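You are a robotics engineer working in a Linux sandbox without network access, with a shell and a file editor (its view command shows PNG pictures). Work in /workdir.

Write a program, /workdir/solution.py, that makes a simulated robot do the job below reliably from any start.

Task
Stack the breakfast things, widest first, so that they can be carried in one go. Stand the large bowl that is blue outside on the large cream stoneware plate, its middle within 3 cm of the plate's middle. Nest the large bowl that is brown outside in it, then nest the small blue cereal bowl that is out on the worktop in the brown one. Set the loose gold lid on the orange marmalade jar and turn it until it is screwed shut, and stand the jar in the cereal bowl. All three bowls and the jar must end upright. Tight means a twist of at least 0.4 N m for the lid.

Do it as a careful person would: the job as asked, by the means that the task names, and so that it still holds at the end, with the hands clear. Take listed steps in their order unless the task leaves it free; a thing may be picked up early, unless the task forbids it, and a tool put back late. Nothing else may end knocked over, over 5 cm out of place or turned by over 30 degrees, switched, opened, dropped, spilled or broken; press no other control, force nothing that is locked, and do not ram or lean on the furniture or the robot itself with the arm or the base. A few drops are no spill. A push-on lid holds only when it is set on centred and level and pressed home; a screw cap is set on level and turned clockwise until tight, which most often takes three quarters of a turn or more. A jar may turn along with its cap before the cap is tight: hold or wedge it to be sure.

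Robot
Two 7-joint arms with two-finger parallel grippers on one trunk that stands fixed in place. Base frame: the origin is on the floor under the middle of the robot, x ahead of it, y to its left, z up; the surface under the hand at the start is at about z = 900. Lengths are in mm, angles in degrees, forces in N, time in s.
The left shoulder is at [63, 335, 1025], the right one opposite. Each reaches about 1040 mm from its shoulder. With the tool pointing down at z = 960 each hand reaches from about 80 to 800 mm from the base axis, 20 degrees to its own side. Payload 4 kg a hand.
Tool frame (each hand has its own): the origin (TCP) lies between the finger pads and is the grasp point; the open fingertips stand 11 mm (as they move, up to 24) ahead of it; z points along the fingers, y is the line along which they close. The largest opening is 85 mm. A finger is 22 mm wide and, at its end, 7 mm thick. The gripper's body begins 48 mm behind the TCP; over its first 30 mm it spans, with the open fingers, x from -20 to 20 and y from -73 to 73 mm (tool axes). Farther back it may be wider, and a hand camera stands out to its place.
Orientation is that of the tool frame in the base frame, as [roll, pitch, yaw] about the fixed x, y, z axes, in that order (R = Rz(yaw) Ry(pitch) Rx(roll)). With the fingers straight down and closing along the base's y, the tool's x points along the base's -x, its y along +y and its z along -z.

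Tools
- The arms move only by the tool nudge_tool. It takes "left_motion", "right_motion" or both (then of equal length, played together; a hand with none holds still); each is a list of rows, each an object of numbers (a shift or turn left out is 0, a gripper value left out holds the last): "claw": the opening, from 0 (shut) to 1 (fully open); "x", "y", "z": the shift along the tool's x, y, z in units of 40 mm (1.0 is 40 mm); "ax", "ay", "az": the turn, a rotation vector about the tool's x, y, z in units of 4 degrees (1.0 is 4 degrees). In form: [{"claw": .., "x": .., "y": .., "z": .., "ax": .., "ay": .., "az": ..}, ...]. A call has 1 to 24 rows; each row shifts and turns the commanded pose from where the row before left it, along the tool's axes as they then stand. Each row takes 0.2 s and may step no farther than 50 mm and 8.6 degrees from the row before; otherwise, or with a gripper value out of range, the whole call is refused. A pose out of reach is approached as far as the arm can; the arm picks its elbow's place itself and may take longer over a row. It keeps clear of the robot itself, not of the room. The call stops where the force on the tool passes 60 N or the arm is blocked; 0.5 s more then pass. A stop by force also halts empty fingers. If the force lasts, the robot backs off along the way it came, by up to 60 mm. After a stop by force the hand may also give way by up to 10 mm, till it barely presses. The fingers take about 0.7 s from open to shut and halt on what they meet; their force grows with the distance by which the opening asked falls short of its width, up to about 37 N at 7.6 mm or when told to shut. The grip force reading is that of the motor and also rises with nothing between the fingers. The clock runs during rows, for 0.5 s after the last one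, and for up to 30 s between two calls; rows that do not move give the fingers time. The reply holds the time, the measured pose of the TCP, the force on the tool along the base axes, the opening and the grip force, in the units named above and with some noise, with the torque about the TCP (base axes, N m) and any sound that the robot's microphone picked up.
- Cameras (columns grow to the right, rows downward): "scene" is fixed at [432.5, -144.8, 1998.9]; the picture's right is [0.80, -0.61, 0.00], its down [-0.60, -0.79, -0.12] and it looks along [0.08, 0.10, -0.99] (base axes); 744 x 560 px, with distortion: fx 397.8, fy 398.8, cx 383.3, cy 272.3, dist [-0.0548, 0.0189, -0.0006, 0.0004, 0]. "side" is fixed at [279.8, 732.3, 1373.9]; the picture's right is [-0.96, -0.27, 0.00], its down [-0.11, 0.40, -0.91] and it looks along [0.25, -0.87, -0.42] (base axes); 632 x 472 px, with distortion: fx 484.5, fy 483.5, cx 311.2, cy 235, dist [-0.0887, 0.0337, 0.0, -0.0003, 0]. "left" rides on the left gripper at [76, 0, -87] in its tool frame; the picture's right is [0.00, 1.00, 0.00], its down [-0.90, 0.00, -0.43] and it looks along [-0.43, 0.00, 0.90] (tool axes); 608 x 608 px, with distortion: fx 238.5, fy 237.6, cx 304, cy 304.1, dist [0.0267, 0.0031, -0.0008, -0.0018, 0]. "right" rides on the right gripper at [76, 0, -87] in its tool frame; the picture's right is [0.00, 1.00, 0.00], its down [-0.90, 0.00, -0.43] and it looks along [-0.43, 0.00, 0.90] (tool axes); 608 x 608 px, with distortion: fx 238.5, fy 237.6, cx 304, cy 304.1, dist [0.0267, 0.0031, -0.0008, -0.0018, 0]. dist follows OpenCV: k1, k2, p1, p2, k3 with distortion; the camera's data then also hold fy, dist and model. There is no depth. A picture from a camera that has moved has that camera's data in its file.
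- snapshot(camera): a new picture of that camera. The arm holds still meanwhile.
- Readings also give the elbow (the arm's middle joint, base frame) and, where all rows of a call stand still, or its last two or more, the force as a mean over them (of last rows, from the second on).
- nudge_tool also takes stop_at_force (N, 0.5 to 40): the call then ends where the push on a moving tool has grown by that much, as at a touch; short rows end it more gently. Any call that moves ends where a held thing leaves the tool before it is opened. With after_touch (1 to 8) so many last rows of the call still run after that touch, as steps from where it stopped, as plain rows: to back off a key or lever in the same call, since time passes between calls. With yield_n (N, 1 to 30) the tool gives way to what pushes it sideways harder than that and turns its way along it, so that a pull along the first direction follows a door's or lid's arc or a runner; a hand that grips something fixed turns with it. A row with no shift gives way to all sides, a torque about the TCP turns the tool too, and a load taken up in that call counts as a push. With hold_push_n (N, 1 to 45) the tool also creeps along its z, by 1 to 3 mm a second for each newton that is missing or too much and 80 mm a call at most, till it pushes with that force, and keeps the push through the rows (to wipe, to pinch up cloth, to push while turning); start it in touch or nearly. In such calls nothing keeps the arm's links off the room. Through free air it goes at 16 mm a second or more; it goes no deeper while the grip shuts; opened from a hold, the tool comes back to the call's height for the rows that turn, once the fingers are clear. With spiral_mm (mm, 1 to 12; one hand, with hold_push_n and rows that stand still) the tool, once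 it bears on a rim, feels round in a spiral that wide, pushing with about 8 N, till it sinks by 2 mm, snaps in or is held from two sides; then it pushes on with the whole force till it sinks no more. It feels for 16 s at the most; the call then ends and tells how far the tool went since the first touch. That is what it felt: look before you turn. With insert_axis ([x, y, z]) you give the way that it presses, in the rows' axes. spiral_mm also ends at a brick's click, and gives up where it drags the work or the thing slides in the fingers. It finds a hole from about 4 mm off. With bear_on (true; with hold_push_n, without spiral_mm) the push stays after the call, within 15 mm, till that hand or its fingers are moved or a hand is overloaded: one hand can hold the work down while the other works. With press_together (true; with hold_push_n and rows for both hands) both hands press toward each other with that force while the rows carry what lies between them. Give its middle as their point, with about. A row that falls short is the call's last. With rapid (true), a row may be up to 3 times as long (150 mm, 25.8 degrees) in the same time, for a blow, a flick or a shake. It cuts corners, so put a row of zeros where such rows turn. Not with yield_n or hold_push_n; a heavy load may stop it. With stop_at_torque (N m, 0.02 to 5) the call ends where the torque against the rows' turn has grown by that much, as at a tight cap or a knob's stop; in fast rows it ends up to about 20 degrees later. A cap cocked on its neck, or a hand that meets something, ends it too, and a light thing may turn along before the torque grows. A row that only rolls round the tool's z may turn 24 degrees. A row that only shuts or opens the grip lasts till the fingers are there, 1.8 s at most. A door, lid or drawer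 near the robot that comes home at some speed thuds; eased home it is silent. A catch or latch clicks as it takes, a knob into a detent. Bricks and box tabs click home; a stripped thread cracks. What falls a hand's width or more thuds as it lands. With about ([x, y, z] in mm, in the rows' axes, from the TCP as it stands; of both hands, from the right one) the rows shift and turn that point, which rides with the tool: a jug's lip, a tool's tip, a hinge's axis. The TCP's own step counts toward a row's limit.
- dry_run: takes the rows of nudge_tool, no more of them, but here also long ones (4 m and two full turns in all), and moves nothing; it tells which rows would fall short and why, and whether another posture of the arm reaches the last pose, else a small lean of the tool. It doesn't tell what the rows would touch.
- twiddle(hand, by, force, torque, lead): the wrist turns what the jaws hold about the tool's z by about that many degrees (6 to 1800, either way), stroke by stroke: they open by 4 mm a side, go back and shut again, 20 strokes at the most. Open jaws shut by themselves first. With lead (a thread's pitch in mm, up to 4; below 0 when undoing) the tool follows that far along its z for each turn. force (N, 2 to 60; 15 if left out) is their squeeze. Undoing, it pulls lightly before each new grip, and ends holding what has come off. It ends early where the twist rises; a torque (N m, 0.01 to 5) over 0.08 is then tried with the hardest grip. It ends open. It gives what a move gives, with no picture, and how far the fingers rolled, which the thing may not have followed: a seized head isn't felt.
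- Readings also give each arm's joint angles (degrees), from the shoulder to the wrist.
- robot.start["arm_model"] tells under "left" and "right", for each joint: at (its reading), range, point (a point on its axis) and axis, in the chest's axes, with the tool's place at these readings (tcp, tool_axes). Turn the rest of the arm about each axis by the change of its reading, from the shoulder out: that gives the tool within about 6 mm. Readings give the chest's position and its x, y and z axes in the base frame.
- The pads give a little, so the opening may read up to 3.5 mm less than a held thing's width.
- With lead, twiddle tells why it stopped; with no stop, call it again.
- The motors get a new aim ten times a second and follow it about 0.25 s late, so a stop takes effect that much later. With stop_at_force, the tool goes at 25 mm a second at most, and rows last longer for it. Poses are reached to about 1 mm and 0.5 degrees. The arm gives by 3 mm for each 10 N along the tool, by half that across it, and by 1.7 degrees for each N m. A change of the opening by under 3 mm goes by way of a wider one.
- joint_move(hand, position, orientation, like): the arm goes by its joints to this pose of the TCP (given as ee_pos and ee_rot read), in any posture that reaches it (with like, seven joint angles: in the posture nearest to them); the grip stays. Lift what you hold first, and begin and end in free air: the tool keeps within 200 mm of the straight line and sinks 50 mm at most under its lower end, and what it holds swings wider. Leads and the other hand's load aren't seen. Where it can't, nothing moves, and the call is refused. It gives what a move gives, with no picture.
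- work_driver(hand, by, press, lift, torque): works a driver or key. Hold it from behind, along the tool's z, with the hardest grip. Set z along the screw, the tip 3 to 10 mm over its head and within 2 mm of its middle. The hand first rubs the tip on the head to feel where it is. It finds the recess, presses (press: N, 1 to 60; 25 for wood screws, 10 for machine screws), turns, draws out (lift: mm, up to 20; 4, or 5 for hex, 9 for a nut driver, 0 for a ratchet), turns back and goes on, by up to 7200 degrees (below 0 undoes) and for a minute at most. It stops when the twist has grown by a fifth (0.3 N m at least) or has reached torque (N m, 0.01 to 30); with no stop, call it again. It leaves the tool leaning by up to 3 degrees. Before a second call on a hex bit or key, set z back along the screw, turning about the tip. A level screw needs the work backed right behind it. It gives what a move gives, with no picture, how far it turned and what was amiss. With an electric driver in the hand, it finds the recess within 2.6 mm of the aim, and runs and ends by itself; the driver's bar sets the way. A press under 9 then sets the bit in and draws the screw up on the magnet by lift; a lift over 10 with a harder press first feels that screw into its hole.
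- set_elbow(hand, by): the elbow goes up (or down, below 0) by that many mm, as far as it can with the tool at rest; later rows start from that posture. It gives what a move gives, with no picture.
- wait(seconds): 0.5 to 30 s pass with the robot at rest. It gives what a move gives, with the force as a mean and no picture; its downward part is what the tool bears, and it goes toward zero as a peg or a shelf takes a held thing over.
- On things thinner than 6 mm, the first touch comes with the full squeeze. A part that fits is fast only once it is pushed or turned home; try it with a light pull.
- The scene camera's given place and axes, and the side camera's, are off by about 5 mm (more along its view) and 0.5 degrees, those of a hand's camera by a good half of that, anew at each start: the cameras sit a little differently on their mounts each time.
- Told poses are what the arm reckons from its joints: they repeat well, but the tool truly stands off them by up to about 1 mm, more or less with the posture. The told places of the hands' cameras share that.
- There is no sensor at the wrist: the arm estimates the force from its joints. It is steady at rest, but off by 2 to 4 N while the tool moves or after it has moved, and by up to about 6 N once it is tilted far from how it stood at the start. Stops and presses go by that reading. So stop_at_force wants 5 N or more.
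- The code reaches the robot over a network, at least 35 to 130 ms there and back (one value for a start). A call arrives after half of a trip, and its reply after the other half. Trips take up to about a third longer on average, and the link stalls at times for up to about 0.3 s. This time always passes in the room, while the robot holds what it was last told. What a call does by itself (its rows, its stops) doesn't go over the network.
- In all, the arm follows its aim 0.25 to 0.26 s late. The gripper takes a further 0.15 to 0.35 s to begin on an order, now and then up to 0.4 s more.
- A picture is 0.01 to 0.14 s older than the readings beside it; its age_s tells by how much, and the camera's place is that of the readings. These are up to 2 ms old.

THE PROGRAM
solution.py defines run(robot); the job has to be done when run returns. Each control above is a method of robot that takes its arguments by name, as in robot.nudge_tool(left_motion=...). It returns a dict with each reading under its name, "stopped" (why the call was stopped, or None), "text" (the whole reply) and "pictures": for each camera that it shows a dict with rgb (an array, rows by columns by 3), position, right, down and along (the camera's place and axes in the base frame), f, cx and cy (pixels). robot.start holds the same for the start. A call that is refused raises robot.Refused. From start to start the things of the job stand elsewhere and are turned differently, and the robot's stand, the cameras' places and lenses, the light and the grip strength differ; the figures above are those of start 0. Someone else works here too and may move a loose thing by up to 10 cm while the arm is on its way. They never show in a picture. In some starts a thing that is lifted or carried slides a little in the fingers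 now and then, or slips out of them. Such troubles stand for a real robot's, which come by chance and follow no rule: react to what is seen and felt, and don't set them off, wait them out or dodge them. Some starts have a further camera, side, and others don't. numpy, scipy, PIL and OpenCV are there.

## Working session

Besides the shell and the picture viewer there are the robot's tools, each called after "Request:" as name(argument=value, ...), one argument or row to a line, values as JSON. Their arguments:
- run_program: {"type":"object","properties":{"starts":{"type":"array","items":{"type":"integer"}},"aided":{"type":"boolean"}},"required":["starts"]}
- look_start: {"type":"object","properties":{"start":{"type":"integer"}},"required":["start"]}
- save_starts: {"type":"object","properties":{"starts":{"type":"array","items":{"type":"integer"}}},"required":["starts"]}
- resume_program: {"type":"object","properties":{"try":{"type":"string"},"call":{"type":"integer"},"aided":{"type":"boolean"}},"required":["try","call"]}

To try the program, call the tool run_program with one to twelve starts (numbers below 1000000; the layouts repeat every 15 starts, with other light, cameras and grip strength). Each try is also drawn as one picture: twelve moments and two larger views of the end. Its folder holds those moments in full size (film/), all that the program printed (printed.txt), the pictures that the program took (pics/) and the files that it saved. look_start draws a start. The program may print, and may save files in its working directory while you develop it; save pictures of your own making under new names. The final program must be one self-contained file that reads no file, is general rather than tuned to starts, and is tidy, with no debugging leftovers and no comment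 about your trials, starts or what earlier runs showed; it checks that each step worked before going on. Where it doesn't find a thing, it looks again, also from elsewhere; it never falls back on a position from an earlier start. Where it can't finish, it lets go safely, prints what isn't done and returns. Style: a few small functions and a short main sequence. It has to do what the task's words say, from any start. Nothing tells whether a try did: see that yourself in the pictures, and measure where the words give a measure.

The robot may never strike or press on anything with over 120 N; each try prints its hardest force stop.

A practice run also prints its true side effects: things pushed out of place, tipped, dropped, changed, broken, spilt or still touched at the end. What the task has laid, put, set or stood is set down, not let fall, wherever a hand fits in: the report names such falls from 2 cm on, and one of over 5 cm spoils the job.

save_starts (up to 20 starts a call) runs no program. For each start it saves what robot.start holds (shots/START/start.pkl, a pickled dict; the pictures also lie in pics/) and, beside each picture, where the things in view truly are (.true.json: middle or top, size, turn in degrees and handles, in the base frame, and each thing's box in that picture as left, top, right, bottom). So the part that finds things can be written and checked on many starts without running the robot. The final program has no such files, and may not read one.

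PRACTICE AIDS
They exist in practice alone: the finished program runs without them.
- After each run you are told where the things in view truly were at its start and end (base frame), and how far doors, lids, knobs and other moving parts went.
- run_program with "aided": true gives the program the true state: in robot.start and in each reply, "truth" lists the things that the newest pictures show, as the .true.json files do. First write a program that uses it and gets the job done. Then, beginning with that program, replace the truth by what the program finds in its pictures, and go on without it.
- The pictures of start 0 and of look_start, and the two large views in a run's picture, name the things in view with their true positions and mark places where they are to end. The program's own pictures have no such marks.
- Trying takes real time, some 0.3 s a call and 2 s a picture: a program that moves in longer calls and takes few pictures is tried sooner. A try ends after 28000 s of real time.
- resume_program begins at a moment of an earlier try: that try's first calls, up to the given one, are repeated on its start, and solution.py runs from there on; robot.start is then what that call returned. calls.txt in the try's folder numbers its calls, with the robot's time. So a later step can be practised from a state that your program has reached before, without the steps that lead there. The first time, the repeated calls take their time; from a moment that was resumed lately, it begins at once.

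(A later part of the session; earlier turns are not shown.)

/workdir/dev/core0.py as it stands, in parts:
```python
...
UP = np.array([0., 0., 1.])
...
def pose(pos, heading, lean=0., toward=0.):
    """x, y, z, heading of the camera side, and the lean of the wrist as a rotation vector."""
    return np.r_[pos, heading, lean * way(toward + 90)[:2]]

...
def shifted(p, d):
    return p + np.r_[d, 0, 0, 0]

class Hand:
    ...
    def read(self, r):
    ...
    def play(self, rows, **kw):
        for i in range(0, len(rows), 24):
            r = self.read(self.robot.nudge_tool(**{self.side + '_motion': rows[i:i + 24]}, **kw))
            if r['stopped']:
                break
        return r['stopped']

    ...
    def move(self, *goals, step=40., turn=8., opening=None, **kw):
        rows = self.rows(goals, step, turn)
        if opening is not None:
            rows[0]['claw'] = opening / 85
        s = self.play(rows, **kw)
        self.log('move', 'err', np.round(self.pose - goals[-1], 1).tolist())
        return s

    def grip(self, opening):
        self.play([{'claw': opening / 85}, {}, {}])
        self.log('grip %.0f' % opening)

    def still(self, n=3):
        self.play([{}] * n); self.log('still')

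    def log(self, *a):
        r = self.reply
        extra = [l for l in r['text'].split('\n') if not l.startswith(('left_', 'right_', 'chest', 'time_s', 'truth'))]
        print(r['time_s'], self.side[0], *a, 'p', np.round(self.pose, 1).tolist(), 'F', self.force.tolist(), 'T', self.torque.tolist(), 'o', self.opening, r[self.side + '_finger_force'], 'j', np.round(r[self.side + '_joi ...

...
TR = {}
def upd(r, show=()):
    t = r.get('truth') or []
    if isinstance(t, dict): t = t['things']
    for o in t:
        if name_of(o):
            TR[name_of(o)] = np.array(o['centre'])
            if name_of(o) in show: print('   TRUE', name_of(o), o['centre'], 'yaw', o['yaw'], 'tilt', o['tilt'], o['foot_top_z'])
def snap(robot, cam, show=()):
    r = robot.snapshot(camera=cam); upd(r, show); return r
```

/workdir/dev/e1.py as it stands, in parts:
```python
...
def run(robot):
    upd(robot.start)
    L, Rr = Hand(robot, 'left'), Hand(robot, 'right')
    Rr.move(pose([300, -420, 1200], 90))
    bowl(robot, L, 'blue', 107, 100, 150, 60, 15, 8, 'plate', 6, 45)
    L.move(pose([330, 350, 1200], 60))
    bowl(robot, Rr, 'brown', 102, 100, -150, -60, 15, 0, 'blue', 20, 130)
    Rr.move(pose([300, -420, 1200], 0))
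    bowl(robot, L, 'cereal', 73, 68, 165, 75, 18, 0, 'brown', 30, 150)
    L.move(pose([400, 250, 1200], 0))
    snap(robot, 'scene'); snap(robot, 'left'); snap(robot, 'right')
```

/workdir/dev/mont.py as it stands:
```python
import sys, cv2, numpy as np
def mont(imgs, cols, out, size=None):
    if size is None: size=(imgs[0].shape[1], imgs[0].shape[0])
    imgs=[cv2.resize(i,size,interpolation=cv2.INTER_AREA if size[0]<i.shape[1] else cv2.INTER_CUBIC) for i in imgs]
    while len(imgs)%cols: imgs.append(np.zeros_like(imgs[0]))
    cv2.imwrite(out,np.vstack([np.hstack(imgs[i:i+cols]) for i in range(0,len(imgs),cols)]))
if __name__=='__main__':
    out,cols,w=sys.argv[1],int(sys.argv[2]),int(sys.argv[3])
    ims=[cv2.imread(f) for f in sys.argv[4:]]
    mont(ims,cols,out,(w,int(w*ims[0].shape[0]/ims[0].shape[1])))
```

```bash
cd /workdir; ls runs/002_start0 runs/002_start0/pics | head -30; sed -e 's/[a-z]* joints allow a turn about the tool.s z of//' runs/002_start0/printed.txt | cut -c1-330 | awk 'NR<=5 || / r / || (/TRUE brown/ && NR<50)'; head -5 runs/002_start0/calls.txt | cut -c1-200
```

```text
runs/002_start0:
calls.txt
film
film.png
pics
printed.txt
solution.py

runs/002_start0/pics:
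000_left.json
000_left.png
000_right.json
000_right.png
000_scene.json
000_scene.png
000_side.json
000_side.png
005_left.json
005_left.png
009_left.json
009_left.png
016_side.json
016_side.png
022_side.json
022_side.png
023_left.json
023_left.png
031_side.json
031_side.png
032_left.json
3.0 r move err [0.1, -0.5, 0.6, 0.1, 0.3, 0.0] p [300.1, -420.5, 1200.6, 90.1, 0.3, 0.0] F [2.2, -1.4, -0.3] T [0.4, 0.35, 0.07] o 85.2 0.2 j [2, -8, 19, 85, 2, 103, 107]  : [290.0, -70.0] []
10.5 l move err [0.4, -0.2, -0.2, -359.9, -0.0, 0.1] p [316.1, 230.0, 1120.0, -299.9, -7.5, -12.9] F [-1.0, -0.5, 1.7] T [0.18, -0.15, 0.02] o 40.3 0.1 j [5, -16, -8, 108, -7, 74, -72]  : [340.0, -170.0] []
   TRUE blue [420.0, 170.0, 950.0] yaw -90.0 tilt 0 [900.0, 1000.0]
16.9 l move err [-1.9, 2.3, 37.9, -535.8, 0.0, 0.1] p [316.0, 231.2, 1078.5, -475.8, -7.5, -12.9] F [-1.3, 0.2, 1.9] T [0.01, -0.15, 0.14] o 40.3 0.1 j [-109, -57, -33, 114, -47, 117, -176]  left hand out of reach, approached as far as the arm can: row 1 (row 1: joint 6, 7 at its end (1 is at the shoulder); short by 1.0 mm and 8
   TRUE blue [420.0, 170.0, 950.0] yaw -90.0 tilt 0 [900.0, 1000.0]
56.7 r move err [-0.2, -0.3, 0.4, -0.4, -0.4, 0.0] p [318.0, -439.1, 1128.4, -60.4, 7.1, -13.0] F [1.1, -0.8, 1.0] T [0.07, 0.19, 0.13] o 40.1 0.0 j [-22, -11, 12, 103, -11, 82, -25]  : [160.0, -290.0] []
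   TRUE brown [420.0, -380.0, 950.0] yaw -90.0 tilt 0 [900.0, 1000.0]
58.2 r move err [0.0, 0.7, -0.4, 0.3, 0.1, -0.2] p [320.5, -436.8, 1047.9, -59.7, 7.6, -13.2] F [0.7, -0.9, 0.8] T [0.06, -0.09, -0.01] o 40.1 0.1 j [-22, -9, 13, 116, -13, 67, -20]  : [160.0, -300.0] []
   TRUE brown [420.0, -380.0, 950.0] yaw -90.0 tilt 0 [900.0, 1000.0]
60.9 r move err [-0.4, -0.6, 0.5, -0.1, -0.1, -0.1] p [331.3, -431.6, 1000.5, -60.1, 7.4, -13.1] F [1.4, 0.3, 1.3] T [0.04, 0.17, 0.12] o 40.1 0.0 j [-22, -5, 13, 122, -15, 57, -18]  : [160.0, -200.0] []
62.1 r still p [331.3, -431.6, 1000.5, -60.2, 7.4, -13.2] F [1.9, 0.4, 1.4] T [-0.02, 0.23, 0.06] o 40.1 0.0 j [-22, -5, 13, 122, -15, 57, -18]  : [160.0, -200.0] []
64.7 r grip 0 p [331.7, -431.0, 999.4, -60.1, 6.8, -12.1] F [0.4, 0.5, -1.3] T [-0.3, 0.66, 0.11] o 5.5 35.9 j [-21, -5, 12, 122, -14, 57, -20]  : [160.0, -200.0] []
   TRUE brown [422.0, -380.0, 952.0] yaw -91.0 tilt 2 [898.0, 1006.0]
67.2 r move err [-0.8, -0.8, 1.3, -0.0, 0.7, -0.9] p [330.9, -431.8, 1021.3, -60.0, 8.2, -13.8] F [0.0, -1.7, -6.1] T [-0.12, 0.43, 0.04] o 5.5 36.1 j [-22, -6, 13, 120, -15, 61, -18]  : [160.0, -200.0] []
68.4 r still p [331.3, -431.4, 1021.1, -60.0, 8.2, -13.8] F [-0.6, -0.8, -6.1] T [-0.3, 0.42, 0.05] o 5.5 35.6 j [-22, -6, 13, 120, -15, 61, -18]  : [160.0, -200.0] []
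69.6 r still p [331.3, -431.4, 1021.1, -60.0, 8.2, -13.8] F [-0.9, -0.6, -6.2] T [-0.28, 0.43, 0.06] o 5.5 35.8 j [-22, -6, 13, 120, -15, 61, -18]  : [160.0, -200.0] []
   TRUE brown [423.0, -379.0, 977.0] yaw -90.0 tilt 4 [918.0, 1036.0]
77.1 r move err [-1.5, 0.4, -1.9, 0.0, -0.2, -0.0] p [327.2, 118.4, 1128.1, -60.0, 7.3, -13.0] F [-0.5, 0.2, -7.9] T [-0.27, 0.43, 0.07] o 5.5 35.9 j [34, 27, -52, 68, 33, 85, -142]  : [10.0, 0.0] []
78.3 r still p [327.3, 117.9, 1128.5, -60.1, 7.3, -13.1] F [-0.2, 0.8, -7.2] T [-0.38, 0.6, 0.09] o 5.5 35.8 j [34, 27, -52, 68, 33, 85, -142]  : [10.0, 0.0] []
   TRUE brown [419.0, 170.0, 1083.0] yaw -91.0 tilt 3 [1026.0, 1140.0]
80.5 r move err [0.3, -0.4, -0.4, -0.1, -0.3, -0.1] p [329.0, 117.6, 1044.6, -60.1, 7.2, -13.1] F [0.3, 0.1, -6.4] T [-0.34, 0.49, 0.13] o 5.5 36.1 j [31, 30, -54, 82, 37, 73, -148]  : [40.0, -70.0] []
83.0 r move err [-0.1, 0.2, 14.8, -0.1, 0.3, 0.0] p [328.6, 118.2, 1024.8, -60.1, 7.8, -12.9] F [2.3, -0.1, -4.2] T [-0.19, 0.79, 0.28] o 5.5 36.2 j [31, 30, -53, 85, 38, 69, -150] stopped in row 10 (right hand): the force on the tool changed by as much as was asked; the commanded pose now lies on the row's line, as far along as
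84.2 r still p [328.6, 118.2, 1024.8, -60.1, 7.8, -13.0] F [2.5, -0.1, -4.4] T [-0.17, 0.79, 0.27] o 5.5 35.2 j [31, 30, -53, 85, 38, 69, -150]  : [30.0, -80.0] []
   TRUE brown [420.0, 171.0, 980.0] yaw -91.0 tilt 3 [922.0, 1037.0]
85.9 r grip 18 p [328.1, 118.8, 1025.7, -60.1, 7.9, -13.0] F [-1.3, -0.5, 3.0] T [0.11, -0.09, 0.17] o 18.0 0.2 j [31, 30, -53, 85, 38, 69, -150]  : [30.0, -80.0] []
89.4 r move err [1.1, 0.3, -1.8, -0.1, -0.2, 0.0] p [318.0, 112.6, 1152.2, -60.1, 7.8, -12.9] F [0.8, -0.2, -0.2] T [0.06, 0.15, 0.12] o 18.0 0.0 j [33, 26, -55, 66, 33, 88, -142]  : [40.0, 0.0] []
93.5 r move err [1.9, -0.6, -0.4, 0.2, -0.0, 0.1] p [301.9, -420.6, 1199.6, 0.2, -0.0, 0.1] F [0.0, -0.1, 0.2] T [0.11, -0.01, 0.11] o 18.0 0.1 j [-13, -7, 6, 85, 1, 102, 20]  : [200.0, -160.0] []
1 3.0 s nudge_tool
2 8.5 s nudge_tool
3 10.5 s nudge_tool
4 10.6 s snapshot
5 16.1 s nudge_tool
```

```bash
cd /workdir && sed -i 's/turn=8\./turn=7./g' dev/core0.py && python3 - <<'EOF'
s=open('dev/core0.py').read()
s=s.replace("if not l.startswith(('left_', 'right_', 'chest', 'time_s', 'truth'))]","if not l.startswith(('left_', 'right_', 'chest', 'time_s', 'truth', 'stopped')) and 'joints allow' not in l]").replace("r['stopped'] or ''","(r['stopped'] or '')[:90]").replace(", list(r.get('pictures') or ''))",")")
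open('dev/core0.py','w').write(s)
s=open('dev/e1.py').read()
s=s.replace("150, 60, 15, 8","150, 60, 19, 5").replace("-150, -60, 15, 0","-150, -60, 18, 0").replace("165, 75, 18, 0","165, 75, 20, 0")
open('dev/e1.py','w').write(s)
EOF
cat dev/core0.py dev/e1.py > solution.py
```

```text
(no output)
```

Request:
run_program(
  starts=[0],
  aided=true,
)

```text
start 0: the program ran to its end; ended at 113 s after 84 calls; force stops 0; side effects: none; picture: runs/003_start0/film.png
truly, at the start (base frame, mm): serving bowl middle [420.0, 170.0, 950.0], turned -90.0 degrees; large stoneware plate middle [440.0, -100.0, 912.0], turned -90.0 degrees; serving bowl middle [420.0, -380.0, 950.0], turned -90.0 degrees; serving bowl top [420.0, 170.0, 908.0], turned -90.0 degrees; cereal bowl middle [821.0, 100.0, 934.0], turned -83.0 degrees; serving bowl brown top [420.0, -380.0, 908.0], turned -90.0 degrees; orange marmalade jar middle [630.0, -10.0, 951.0], turned -90.0 degrees; dirty bowl top [821.0, 100.0, 908.0], turned -83.0 degrees; mug middle [400.0, 382.0, 947.0], turned -90.0 degrees; lid middle [630.0, 130.0, 907.0], turned -90.0 degrees
truly, at the end (base frame, mm): serving bowl middle [455.0, 125.0, 950.0], turned -88.0 degrees; large stoneware plate middle [440.0, -100.0, 912.0], turned -90.0 degrees; serving bowl middle [455.0, 125.0, 972.0], turned -88.0 degrees; serving bowl top [455.0, 125.0, 908.0], turned -88.0 degrees; cereal bowl middle [450.0, 125.0, 964.0], turned -85.0 degrees; serving bowl brown top [456.0, 126.0, 930.0], turned -88.0 degrees; orange marmalade jar middle [630.0, -10.0, 951.0], turned -90.0 degrees; dirty bowl top [450.0, 125.0, 938.0], turned -85.0 degrees; mug middle [400.0, 382.0, 947.0], turned -90.0 degrees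; lid middle [630.0, 130.0, 907.0], turned -90.0 degrees; sink plug middle [580.0, 445.0, 914.0], turned -90.0 degrees; notepad middle [597.0, -470.0, 904.0], turned -90.0 degrees; sponge middle [702.0, 363.0, 916.0]
truly, parts that move: spray bottle trigger turns from 0 (shut) to 20 (open) degrees: -0 at the start, -0 to -0 on the way, -0 at the end; washing-up liquid flip lid turns from 0 (shut) to 150 (open) degrees: -0 at the start, -0 to -0 on the way, -0 at the end
 yaw -85.0 tilt 1 [899.0, 970.0]
92.0 l move err [-0.1, 0.5, 0.7, -0.1, -0.1, -0.3] p [750.4, 119.4, 988.7, 74.9, -5.3, -19.6] F [0.6, -0.5, -2.3] T [0.21, 0.46, 0.07] o 10.1 36.7 j [14, 46, -8, 51, 8, 63, -96]  
93.2 l still p [750.4, 119.4, 988.3, 74.9, -5.3, -19.6] F [1.4, -0.1, -1.6] T [0.13, 0.59, 0.05] o 10.1 36.9 j [14, 46, -8, 51, 8, 63, -96]  
94.3 l still p [750.4, 119.4, 988.4, 74.9, -5.3, -19.6] F [0.7, 0.0, -1.3] T [0.12, 0.52, 0.05] o 10.1 36.8 j [14, 46, -8, 51, 8, 63, -96]  
   TRUE cereal [824.0, 99.0, 957.0] yaw -85.0 tilt 2 [921.0, 994.0]
99.4 l move err [0.3, -0.8, 0.3, -0.1, -0.0, 0.0] p [383.8, 143.1, 1118.3, 74.9, -5.2, -19.3] F [-1.2, 1.1, -1.2] T [-0.01, 0.47, -0.04] o 10.1 37.2 j [20, -5, -14, 101, 6, 65, -110]  
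100.6 l still p [384.6, 143.4, 1118.1, 74.9, -5.2, -19.2] F [-0.6, 0.9, -2.7] T [-0.01, 0.45, -0.02] o 10.1 36.5 j [20, -5, -14, 101, 6, 65, -110]  
   TRUE cereal [458.0, 123.0, 1086.0] yaw -85.0 tilt 2 [1050.0, 1122.0]
102.8 l move err [-0.9, 0.3, 0.1, -0.1, -0.0, 0.0] p [382.6, 144.2, 1023.1, 74.9, -5.2, -19.3] F [-0.2, -2.0, -1.5] T [0.36, 0.33, 0.3] o 10.1 36.6 j [20, -2, -15, 116, 9, 47, -115]  
104.4 l move err [0.4, -0.5, 26.1, -0.1, -0.0, 0.1] p [383.9, 143.4, 1014.1, 74.9, -5.2, -19.2] F [-1.1, 0.3, -1.3] T [0.11, 0.11, 0.08] o 10.1 36.2 j [20, -1, -16, 117, 9, 45, -116] stopped in row 5 (left hand): the force on the tool changed by as much as was asked; the c 
105.6 l still p [382.9, 143.8, 1014.2, 74.9, -5.2, -19.2] F [-1.5, 0.0, -0.7] T [0.1, 0.05, 0.06] o 10.1 36.3 j [20, -1, -16, 117, 9, 45, -116]  
   TRUE brown [457.0, 124.0, 972.0] yaw -88.0 tilt 1 [919.0, 1025.0]
   TRUE cereal [457.0, 123.0, 982.0] yaw -85.0 tilt 2 [946.0, 1018.0]
107.3 l grip 18 p [385.9, 142.8, 1015.8, 74.9, -5.2, -19.4] F [2.9, -1.5, 1.9] T [0.09, -0.1, 0.01] o 17.5 0.0 j [20, -1, -15, 117, 9, 45, -115]  
   TRUE brown [457.0, 125.0, 972.0] yaw -88.0 tilt 1 [919.0, 1025.0]
   TRUE cereal [453.0, 124.0, 965.0] yaw -85.0 tilt 2 [927.0, 1003.0]
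110.0 l move err [-2.8, 1.2, -1.2, 0.0, 0.1, 0.2] p [366.6, 148.4, 1141.6, 74.9, -5.2, -19.2] F [0.0, 0.0, 1.1] T [-0.05, 0.13, -0.15] o 18.5 0.0 j [19, -8, -14, 99, 5, 70, -110]  
   TRUE brown [455.0, 125.0, 972.0] yaw -88.0 tilt 1 [919.0, 1025.0]
   TRUE cereal [450.0, 125.0, 964.0] yaw -85.0 tilt 1 [927.0, 1000.0]
113.1 l move err [-0.4, 0.4, -0.7, 0.4, -0.2, -0.0] p [399.6, 250.4, 1199.3, 0.4, -0.2, -0.0] F [-1.1, -0.4, 0.6] T [0.13, -0.17, -0.01] o 18.5 0.0 j [12, 6, 0, 72, 0, 102, -13]
```

```bash
cd /workdir; cut -c1-260 runs/003_start0/printed.txt | sed -e 's/ j \[[^]]*\]//' | awk 'NR>=6 && NR<=52'
```

```text
15.7 l move err [0.1, 0.6, 0.0, -0.0, 0.3, -0.1] p [328.8, 223.3, 995.3, 60.0, -9.2, -16.5] F [-1.5, 0.2, 1.9] T [0.12, -0.16, 0.13] o 40.3 0.0  
16.9 l still p [328.9, 223.2, 995.5, 59.9, -9.2, -16.6] F [-1.4, 0.3, 1.5] T [0.06, -0.15, 0.12] o 40.3 0.0  
18.7 l grip 0 p [328.9, 223.2, 995.5, 59.9, -9.2, -16.6] F [-1.0, -0.5, 1.7] T [0.19, -0.08, 0.15] o 0.0 26.7  
   TRUE blue [457.0, 124.0, 950.0] yaw -88.0 tilt 0 [900.0, 1000.0]
20.2 l move err [0.2, 0.0, -0.4, -0.1, 0.3, -0.1] p [328.9, 222.7, 1014.9, 59.9, -9.2, -16.6] F [0.1, 1.3, 0.7] T [-0.05, -0.02, 0.0] o 0.0 26.9  
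21.4 l still p [328.8, 222.6, 1014.6, 59.9, -9.2, -16.6] F [-0.9, 1.3, 0.9] T [-0.07, -0.15, 0.02] o 0.0 26.5  
22.6 l still p [328.8, 222.6, 1014.7, 59.9, -9.2, -16.6] F [-1.1, 1.6, 1.5] T [-0.09, -0.16, 0.02] o 0.0 26.7  
   TRUE blue [457.0, 124.0, 950.0] yaw -88.0 tilt 0 [900.0, 1000.0]
25.7 l move err [-0.9, 0.1, 0.9, 0.0, -0.1, 0.3] p [310.8, -1.2, 1041.2, 60.0, -9.6, -16.2] F [-2.2, -0.3, 1.1] T [-0.13, -0.19, 0.17] o 0.0 26.8  
26.9 l still p [310.8, -1.4, 1041.1, 60.0, -9.6, -16.3] F [-1.9, 1.1, 1.0] T [-0.31, -0.18, 0.09] o 0.0 26.6  
   TRUE blue [457.0, 124.0, 950.0] yaw -88.0 tilt 0 [900.0, 1000.0]
27.9 l move err [0.1, 0.1, 0.3, 0.0, -0.1, 0.3] p [311.8, -1.2, 1026.6, 60.0, -9.6, -16.2] F [0.5, 0.5, 2.3] T [-0.05, 0.2, 0.08] o 0.0 26.9  
30.9 l move err [0.4, -0.1, -0.3, -0.0, -0.0, -0.4] p [312.1, -1.4, 991.0, 60.0, -9.5, -16.9] F [0.0, -0.8, 1.5] T [0.11, 0.07, 0.13] o 0.0 25.9  
32.1 l still p [312.1, -1.2, 991.2, 60.0, -9.5, -16.9] F [0.0, -0.1, 0.0] T [0.0, 0.03, 0.09] o 0.0 26.8  
   TRUE blue [457.0, 124.0, 950.0] yaw -88.0 tilt 0 [900.0, 1000.0]
   TRUE plate [440.0, -100.0, 912.0] yaw -90.0 tilt 0 [900.0, 924.0]
33.8 l grip 18 p [312.1, -1.2, 991.2, 60.0, -9.5, -16.9] F [-0.6, -0.2, 0.5] T [0.03, -0.03, 0.11] o 18.0 0.1  
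   TRUE blue [457.0, 124.0, 950.0] yaw -88.0 tilt 0 [900.0, 1000.0]
   TRUE plate [440.0, -100.0, 912.0] yaw -90.0 tilt 0 [900.0, 924.0]
36.5 l move err [0.4, -0.0, -0.4, 0.0, 0.2, 0.3] p [298.4, 6.9, 1118.1, 60.0, -9.4, -16.6] F [-0.8, 0.6, 1.1] T [-0.06, -0.06, -0.18] o 18.0 0.1  
   TRUE blue [457.0, 124.0, 950.0] yaw -88.0 tilt 0 [900.0, 1000.0]
   TRUE plate [440.0, -100.0, 912.0] yaw -90.0 tilt 0 [900.0, 924.0]
39.0 l move err [0.0, 0.8, -0.5, -0.2, -0.2, -0.2] p [330.0, 350.8, 1199.5, 59.8, -0.2, -0.2] F [-1.5, 0.9, 1.0] T [-0.16, -0.02, -0.05] o 18.0 0.1  
44.0 r move err [0.4, 0.4, 0.4, -0.1, -0.2, 0.0] p [316.0, -439.9, 1127.5, -60.1, 8.8, -15.6] F [0.1, -1.7, -1.1] T [0.25, 0.0, 0.12] o 40.3 0.1  
   TRUE brown [420.0, -380.0, 950.0] yaw -90.0 tilt 0 [900.0, 1000.0]
45.5 r move err [0.0, 0.2, -0.8, 0.2, -0.1, 0.2] p [318.3, -438.5, 1046.8, -59.8, 8.9, -15.4] F [-0.7, -0.7, 1.3] T [0.05, -0.14, 0.07] o 40.3 0.1  
   TRUE brown [420.0, -380.0, 950.0] yaw -90.0 tilt 0 [900.0, 1000.0]
48.2 r move err [-0.5, -0.1, 0.1, -0.1, 0.0, -0.1] p [331.2, -431.1, 1000.1, -60.1, 9.0, -15.7] F [0.8, -1.1, -0.3] T [0.15, -0.05, 0.24] o 40.3 0.1  
49.4 r still p [331.2, -431.2, 1000.6, -60.1, 9.1, -15.8] F [0.6, -1.2, 0.0] T [0.08, -0.09, 0.18] o 40.3 0.0  
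51.9 r grip 0 p [332.0, -431.0, 1001.0, -60.1, 8.4, -14.7] F [0.2, -0.2, -0.6] T [-0.21, 0.44, 0.0] o 6.0 35.8  
   TRUE brown [424.0, -379.0, 956.0] yaw -90.0 tilt 3 [899.0, 1014.0]
54.2 r move err [0.0, -0.7, -0.2, 0.1, 0.4, -1.0] p [331.7, -431.7, 1019.8, -59.9, 9.4, -16.6] F [1.3, -1.5, -5.4] T [-0.42, 0.66, 0.24] o 6.0 36.6  
55.4 r still p [331.7, -431.8, 1020.1, -59.8, 9.4, -16.8] F [1.2, -1.7, -5.5] T [-0.38, 0.67, 0.25] o 6.0 36.3  
56.5 r still p [331.7, -431.8, 1020.1, -59.8, 9.4, -16.8] F [1.3, -1.7, -5.5] T [-0.37, 0.74, 0.26] o 6.0 37.0  
   TRUE brown [425.0, -378.0, 980.0] yaw -90.0 tilt 5 [916.0, 1043.0]
63.9 r move err [1.3, -2.0, 1.5, -0.1, 0.3, -0.0] p [365.0, 69.0, 1131.5, -60.1, 9.3, -15.6] F [0.7, -2.5, -7.1] T [0.08, 0.57, 0.25] o 5.5 35.9  
65.1 r still p [364.6, 69.1, 1132.0, -60.2, 9.4, -15.6] F [0.4, -2.2, -8.3] T [0.01, 0.43, 0.18] o 5.5 36.0  
   TRUE brown [458.0, 123.0, 1092.0] yaw -90.0 tilt 6 [1028.0, 1156.0]
67.4 r move err [0.1, -0.2, 0.5, 0.2, -0.4, 0.2] p [363.8, 70.8, 1045.5, -59.8, 8.6, -15.4] F [0.3, -2.3, -7.0] T [-0.03, 0.48, 0.16] o 5.5 36.0  
69.9 r move err [0.7, -0.2, 14.7, -0.3, 0.0, -0.2] p [364.4, 70.8, 1024.7, -60.3, 9.0, -15.8] F [1.1, -0.4, -4.4] T [-0.05, 0.35, 0.06] o 5.5 35.9 stopped in row 10 (right hand): the force on the tool changed by as much as was
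71.1 r still p [364.3, 70.7, 1024.6, -60.3, 9.0, -15.8] F [1.4, -0.1, -4.4] T [-0.01, 0.34, 0.11] o 5.5 35.8  
   TRUE blue [457.0, 124.0, 950.0] yaw -89.0 tilt 0 [900.0, 1000.0]
   TRUE brown [458.0, 125.0, 985.0] yaw -90.0 tilt 6 [921.0, 1049.0]
72.8 r grip 18 p [362.9, 70.9, 1025.6, -60.3, 8.9, -15.8] F [-2.3, -3.0, 0.7] T [0.26, -0.14, 0.22] o 18.5 0.8  
   TRUE blue [457.0, 124.0, 950.0] yaw -89.0 tilt 0 [900.0, 1000.0]
   TRUE brown [457.0, 124.0, 972.0] yaw -88.0 tilt 1 [919.0, 1025.0]
76.3 r move err [0.1, 0.1, -2.3, 0.0, 0.0, -0.1] p [349.6, 63.3, 1150.9, -60.3, 8.9, -15.9] F [0.0, -1.5, 0.3] T [0.34, -0.19, 0.15] o 18.0 0.1  
```

```bash
cd /workdir && ls runs/003_start0/pics/*.png | xargs -n1 basename | tr '\n' ' '; python3 dev/mont.py tmp/a.png 4 456 $(ls runs/003_start0/pics/*_{left,right}.png | sort | sed -n '3,14p')
```

```text
000_left.png 000_right.png 000_scene.png 000_side.png 005_left.png 007_left.png 012_side.png 017_side.png 018_left.png 022_side.png 023_left.png 028_side.png 030_side.png 032_left.png 036_right.png 039_right.png 044_side.png 049_side.png 050_right.png 055_side.png 056_right.png 061_side.png 063_side.png 066_right.png 070_left.png 072_left.png 077_side.png 082_side.png 083_left.png 087_side.png 088_left.png 093_side.png 095_side.png 097_left.png 100_scene.png 101_left.png 102_right.png 
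```

View /workdir/tmp/a.png

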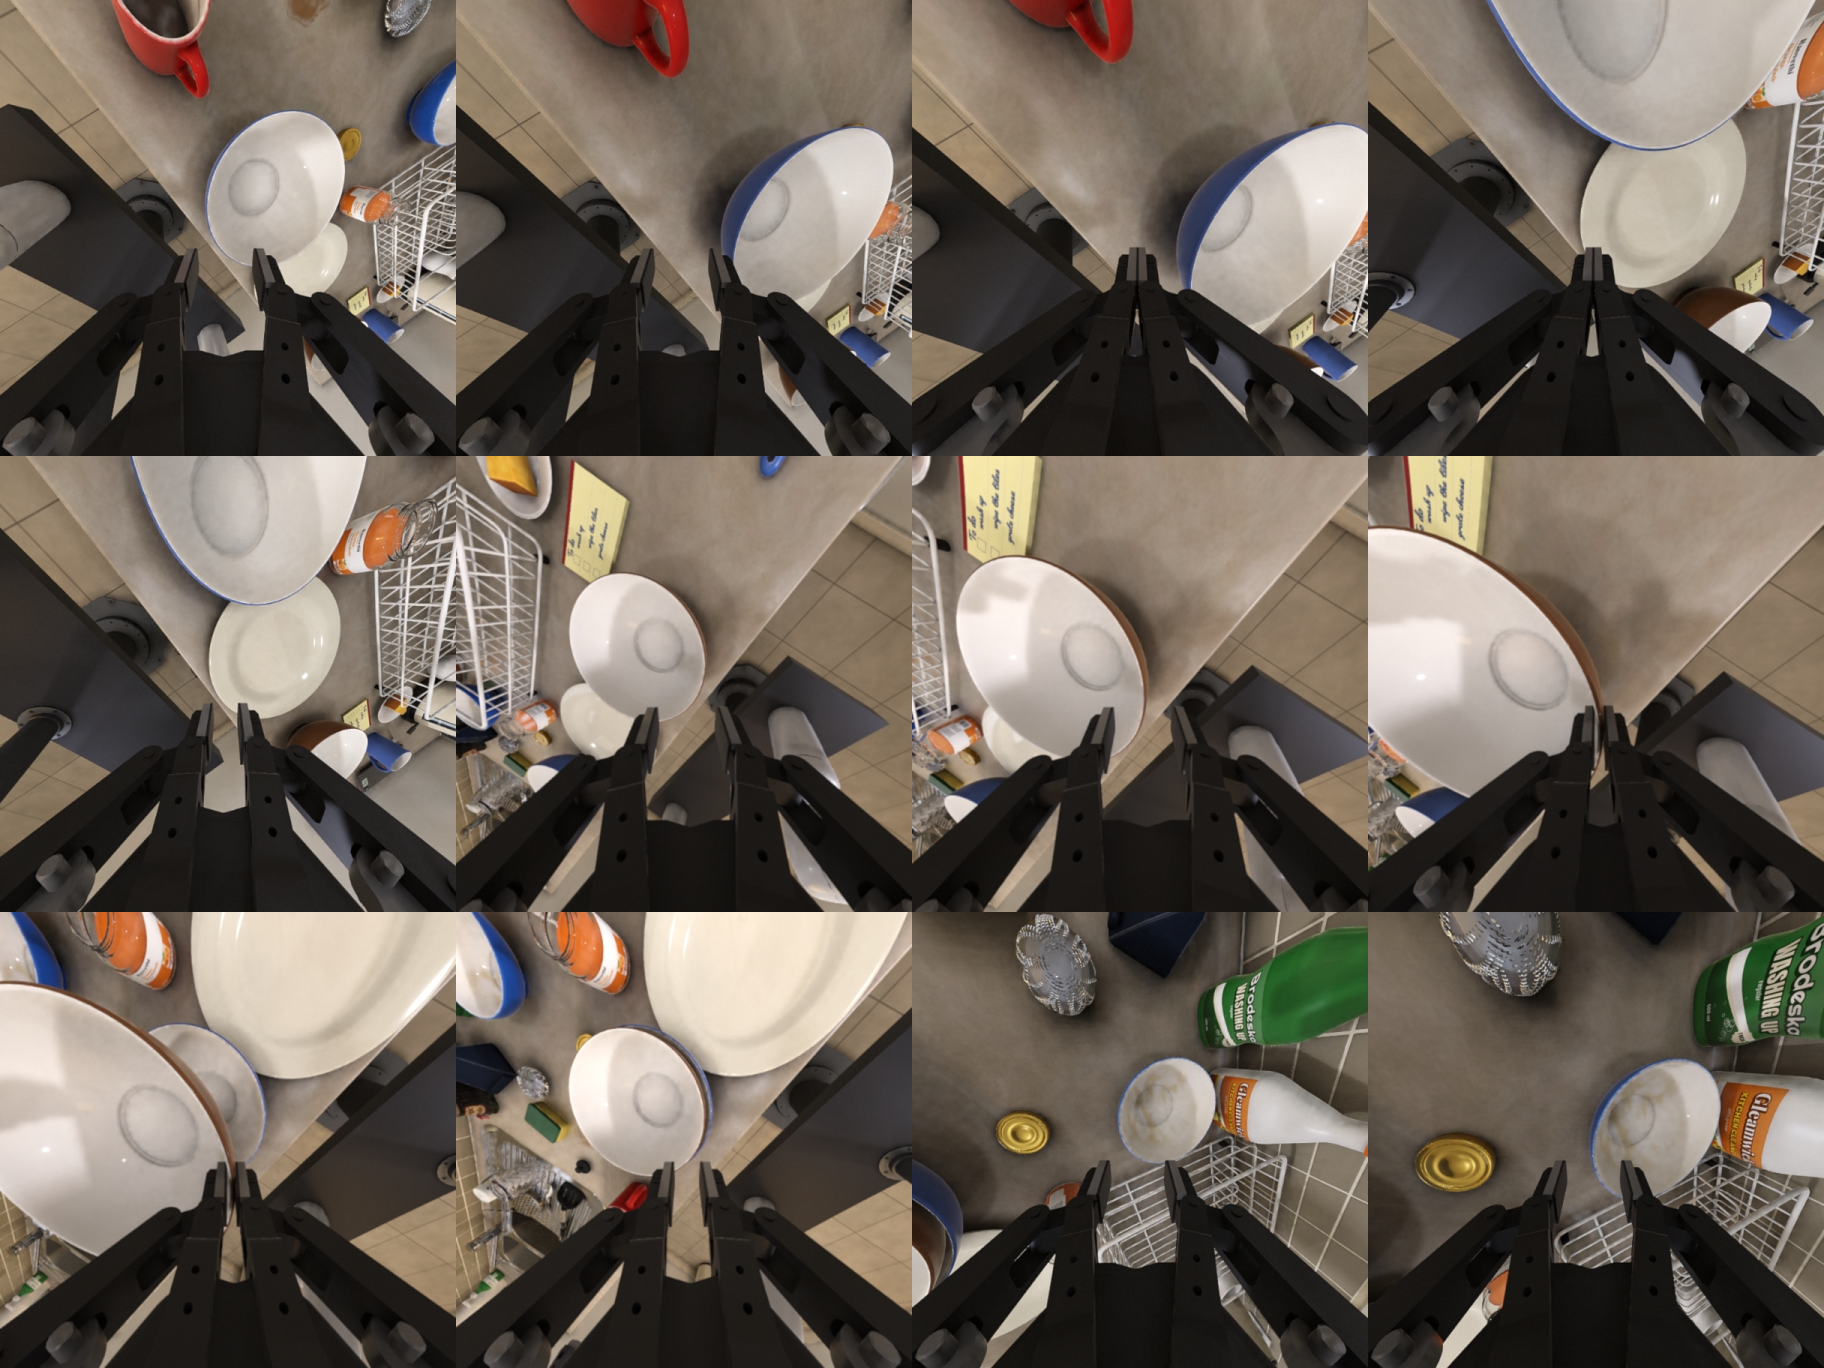

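```bash
cd /workdir && cat > dev/e2.py <<'EOF'

def run(robot):
    upd(robot.start)
    L, Rr = Hand(robot, 'left'), Hand(robot, 'right')
    Rr.move(pose([300, -420, 1200], 90))
    H = 90
    for z in (1100, 1050):
        L.move(pose(np.r_[TR['jar'][:2], z], H)); snap(robot, 'left', ['jar'])
    L.move(pose(np.r_[TR['lid'][:2], 1050], H)); snap(robot, 'left', ['lid'])
    for z in (960, 945):
        L.move(pose(np.r_[TR['lid'][:2], z], H), step=20); snap(robot, 'left', ['lid'])
    L.move(pose(np.r_[TR['lid'][:2], 921], H), step=8)
    L.move(pose(np.r_[TR['lid'][:2], 905], H), step=2, stop_at_force=6)
    L.still()
    L.move(pose(np.r_[TR['lid'][:2], 921], H), step=8)
    L.grip(0); snap(robot, 'left', ['lid'])
    L.move(pose(np.r_[TR['lid'][:2], 1050], H), pose(np.r_[TR['jar'][:2], 1050], H), step=25); snap(robot, 'left', ['lid', 'jar'])
    L.move(pose(np.r_[TR['jar'][:2], 1030], H), step=10); snap(robot, 'left', ['lid', 'jar'])
    L.move(pose(np.r_[TR['jar'][:2], 1005], H), step=2, stop_at_force=6)
    L.still(); snap(robot, 'left', ['lid', 'jar'])
    L.read(robot.twiddle(hand='left', by=120, force=20, torque=0.7, lead=3)); L.log('twiddle')
    snap(robot, 'left', ['lid', 'jar'])
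    L.read(robot.twiddle(hand='left', by=400, force=20, torque=0.7, lead=3)); L.log('twiddle')
    snap(robot, 'left', ['lid', 'jar'])
    for push in (15, 30):
        L.move(pose(np.r_[TR['jar'][:2], L.pose[2]], H))
        L.grip(0)
        L.play([{}] * 6, hold_push_n=push); L.log('push')
        for k in range(2):
            L.play([{'az': 0.75}] * 10, hold_push_n=push, stop_at_torque=0.7); L.log('turn')
            r = snap(robot, 'side', ['lid', 'jar'])
    print(r['truth'])
    L.grip(85)
    L.move(shifted(L.pose, UP * 60)); snap(robot, 'left', ['lid', 'jar'])
EOF
cat dev/core0.py dev/e2.py > solution.py
```

```text
(no output)
```

Request:
run_program(
  starts=[0],
  aided=true,
)

```text
start 0: the program ran to its end; ended at 72 s after 46 calls; force stops 0; side effects: none; picture: runs/004_start0/film.png
truly, at the start (base frame, mm): serving bowl middle [420.0, 170.0, 950.0], turned -90.0 degrees; large stoneware plate middle [440.0, -100.0, 912.0], turned -90.0 degrees; serving bowl middle [420.0, -380.0, 950.0], turned -90.0 degrees; serving bowl top [420.0, 170.0, 908.0], turned -90.0 degrees; cereal bowl middle [821.0, 100.0, 934.0], turned -83.0 degrees; serving bowl brown top [420.0, -380.0, 908.0], turned -90.0 degrees; orange marmalade jar middle [630.0, -10.0, 951.0], turned -90.0 degrees; dirty bowl top [821.0, 100.0, 908.0], turned -83.0 degrees; mug middle [400.0, 382.0, 947.0], turned -90.0 degrees; lid middle [630.0, 130.0, 907.0], turned -90.0 degrees
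truly, at the end (base frame, mm): serving bowl middle [420.0, 170.0, 950.0], turned -90.0 degrees; large stoneware plate middle [440.0, -100.0, 912.0], turned -90.0 degrees; serving bowl middle [420.0, -380.0, 950.0], turned -90.0 degrees; cereal bowl middle [821.0, 100.0, 934.0], turned -83.0 degrees; serving bowl brown top [420.0, -380.0, 908.0], turned -90.0 degrees; orange marmalade jar middle [630.0, -10.0, 951.0], turned -90.0 degrees; lid middle [630.0, -10.0, 1002.0], turned 93.0 degrees; dish rack middle [830.0, -224.0, 963.0], turned -91.0 degrees; spray bottle middle [950.0, 72.0, 1035.0], turned -90.0 degrees; steel scourer middle [750.0, 278.0, 916.0]; spray bottle trigger middle [950.0, 108.0, 1125.0], turned to -0.0 degrees (shut 0.0, open 20.0); washing-up liquid middle [945.0, 195.0, 1008.0], turned -86.0 degrees; washing-up liquid flip lid middle [945.0, 195.0, 1120.0], turned to -0.0 degrees (shut 0.0, open 150.0); sponge middle [702.0, 363.0, 916.0]; wall cupboard light button middle [761.0, -40.0, 1406.0], slid to -0.0 (shut 0.0, open 2.0); notepad middle [597.0, -470.0, 904.0], turned -90.0 degrees
truly, parts that move: wall cupboard light button slides from 0 (shut) to 2 (open) mm: -0 at the start, -0 to -0 on the way, -0 at the end; spray bottle trigger turns from 0 (shut) to 20 (open) degrees: -0 at the start, -0 to -0 on the way, -0 at the end; washing-up liquid flip lid turns from 0 (shut) to 150 (open) degrees: -0 at the start, -0 to -0 on the way, -0 at the end
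: [420.0, 170.0, 908.0], 'size': [77.0, 77.0], 'yaw': -90.0}, {'name': 'cereal bowl', 'centre': [821.0, 100.0, 934.0], 'size': [150.0, 148.0, 68.0], 'yaw': -83.0, 'tilt': 0, 'foot_top_z': [900.0, 968.0]}, {'name': 'serving bowl brown', 'top': [420.0, -380.0, 908.0], 'size': [73.0, 73.0], 'yaw': -90.0}, {'name': 'orange marmalade jar', 'centre': [630.0, -10.0, 951.0], 'size': [72.0, 72.0, 103.0], 'yaw': -90.0, 'tilt': 0, 'foot_top_z': [900.0, 1003.0]}, {'name': 'dirty bowl', 'top': [821.0, 100.0, 908.0], 'size': [54.0, 54.0], 'yaw': -83.0}, {'name': 'lid', 'centre': [630.0, -10.0, 1002.0], 'size': [61.0, 61.0, 14.0], 'yaw': 93.0, 'tilt': 0, 'foot_top_z': [995.0, 1009.0]}, {'name': 'dish rack', 'centre': [830.0, -224.0, 963.0], 'size': [420.0, 320.0, 125.0], 'yaw': -91.0, 'tilt': 0, 'foot_top_z': [900.0, 1025.0]}, {'name': 'spray bottle', 'centre': [950.0, 72.0, 1035.0], 'size': [111.0, 58.0, 270.0], 'yaw': -90.0, 'tilt': 0, 'foot_top_z': [900.0, 1170.0]}, {'name': 'steel scourer', 'centre': [750.0, 278.0, 916.0], 'corners': [[786.0, 274.0, 919.0], [747.0, 313.0, 913.0], [716.0, 278.0, 918.0], [747.0, 243.0, 920.0]], 'top_z': 932.0}, {'name': 'spray bottle trigger', 'centre': [950.0, 108.0, 1125.0], 'handles': [[950.0, 115.0, 1120.0]], 'moves': 'turns', 'axis': [-1.0, 0.0, 0.0], 'pivot': [950.0, 104.0, 1148.0], 'now': -0.0, 'shut_open': [0.0, 20.0]}, {'name': 'washing-up liquid', 'centre': [945.0, 195.0, 1008.0], 'size': [78.0, 50.0, 215.0], 'yaw': -86.0, 'tilt': 0, 'foot_top_z': [900.0, 1115.0]}, {'name': 'washing-up liquid flip lid', 'centre': [945.0, 195.0, 1120.0], 'handles': [[928.0, 194.0, 1117.0]], 'moves': 'turns', 'axis': [-0.07, 1.0, 0.0], 'pivot': [961.0, 196.0, 1117.0], 'now': -0.0, 'shut_open': [0.0, 150.0]}, {'name': 'sponge', 'centre': [702.0, 363.0, 916.0],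 'corners': [[751.0, 385.0, 903.0], [663.0, 400.0, 903.0], [653.0, 341.0, 917.0], [741.0, 326.0, 929.0]], 'top_z': 932.0}]
71.5 l grip 85 p [629.5, -8.8, 1031.4, 29.9, -0.5, -0.6] F [-0.5, 1.2, 1.2] T [-0.01, 0.0, 0.01] o 85.2 0.0 j [30, 59, -2, 13, 1, 108, -61]  
72.3 l move err [0.0, 0.0, -59.9, 0.0, 0.0, 0.0] p [629.5, -8.8, 1031.5, 29.9, -0.5, -0.6] F [-0.3, 1.0, 1.0] T [0.0, 0.06, 0.0] o 85.2 0.0 j [30, 59, -2, 13, 1, 108, -61]  left hand out of reach, approached as far as the arm can: row 1 (row 1: the arm is stretched; short by 6.0 mm and 2.0 degrees)
   TRUE jar [630.0, -10.0, 951.0] yaw -90.0 tilt 0 [900.0, 1003.0]
   TRUE lid [630.0, -10.0, 1002.0] yaw 93.0 tilt 0 [995.0, 1009.0]
```

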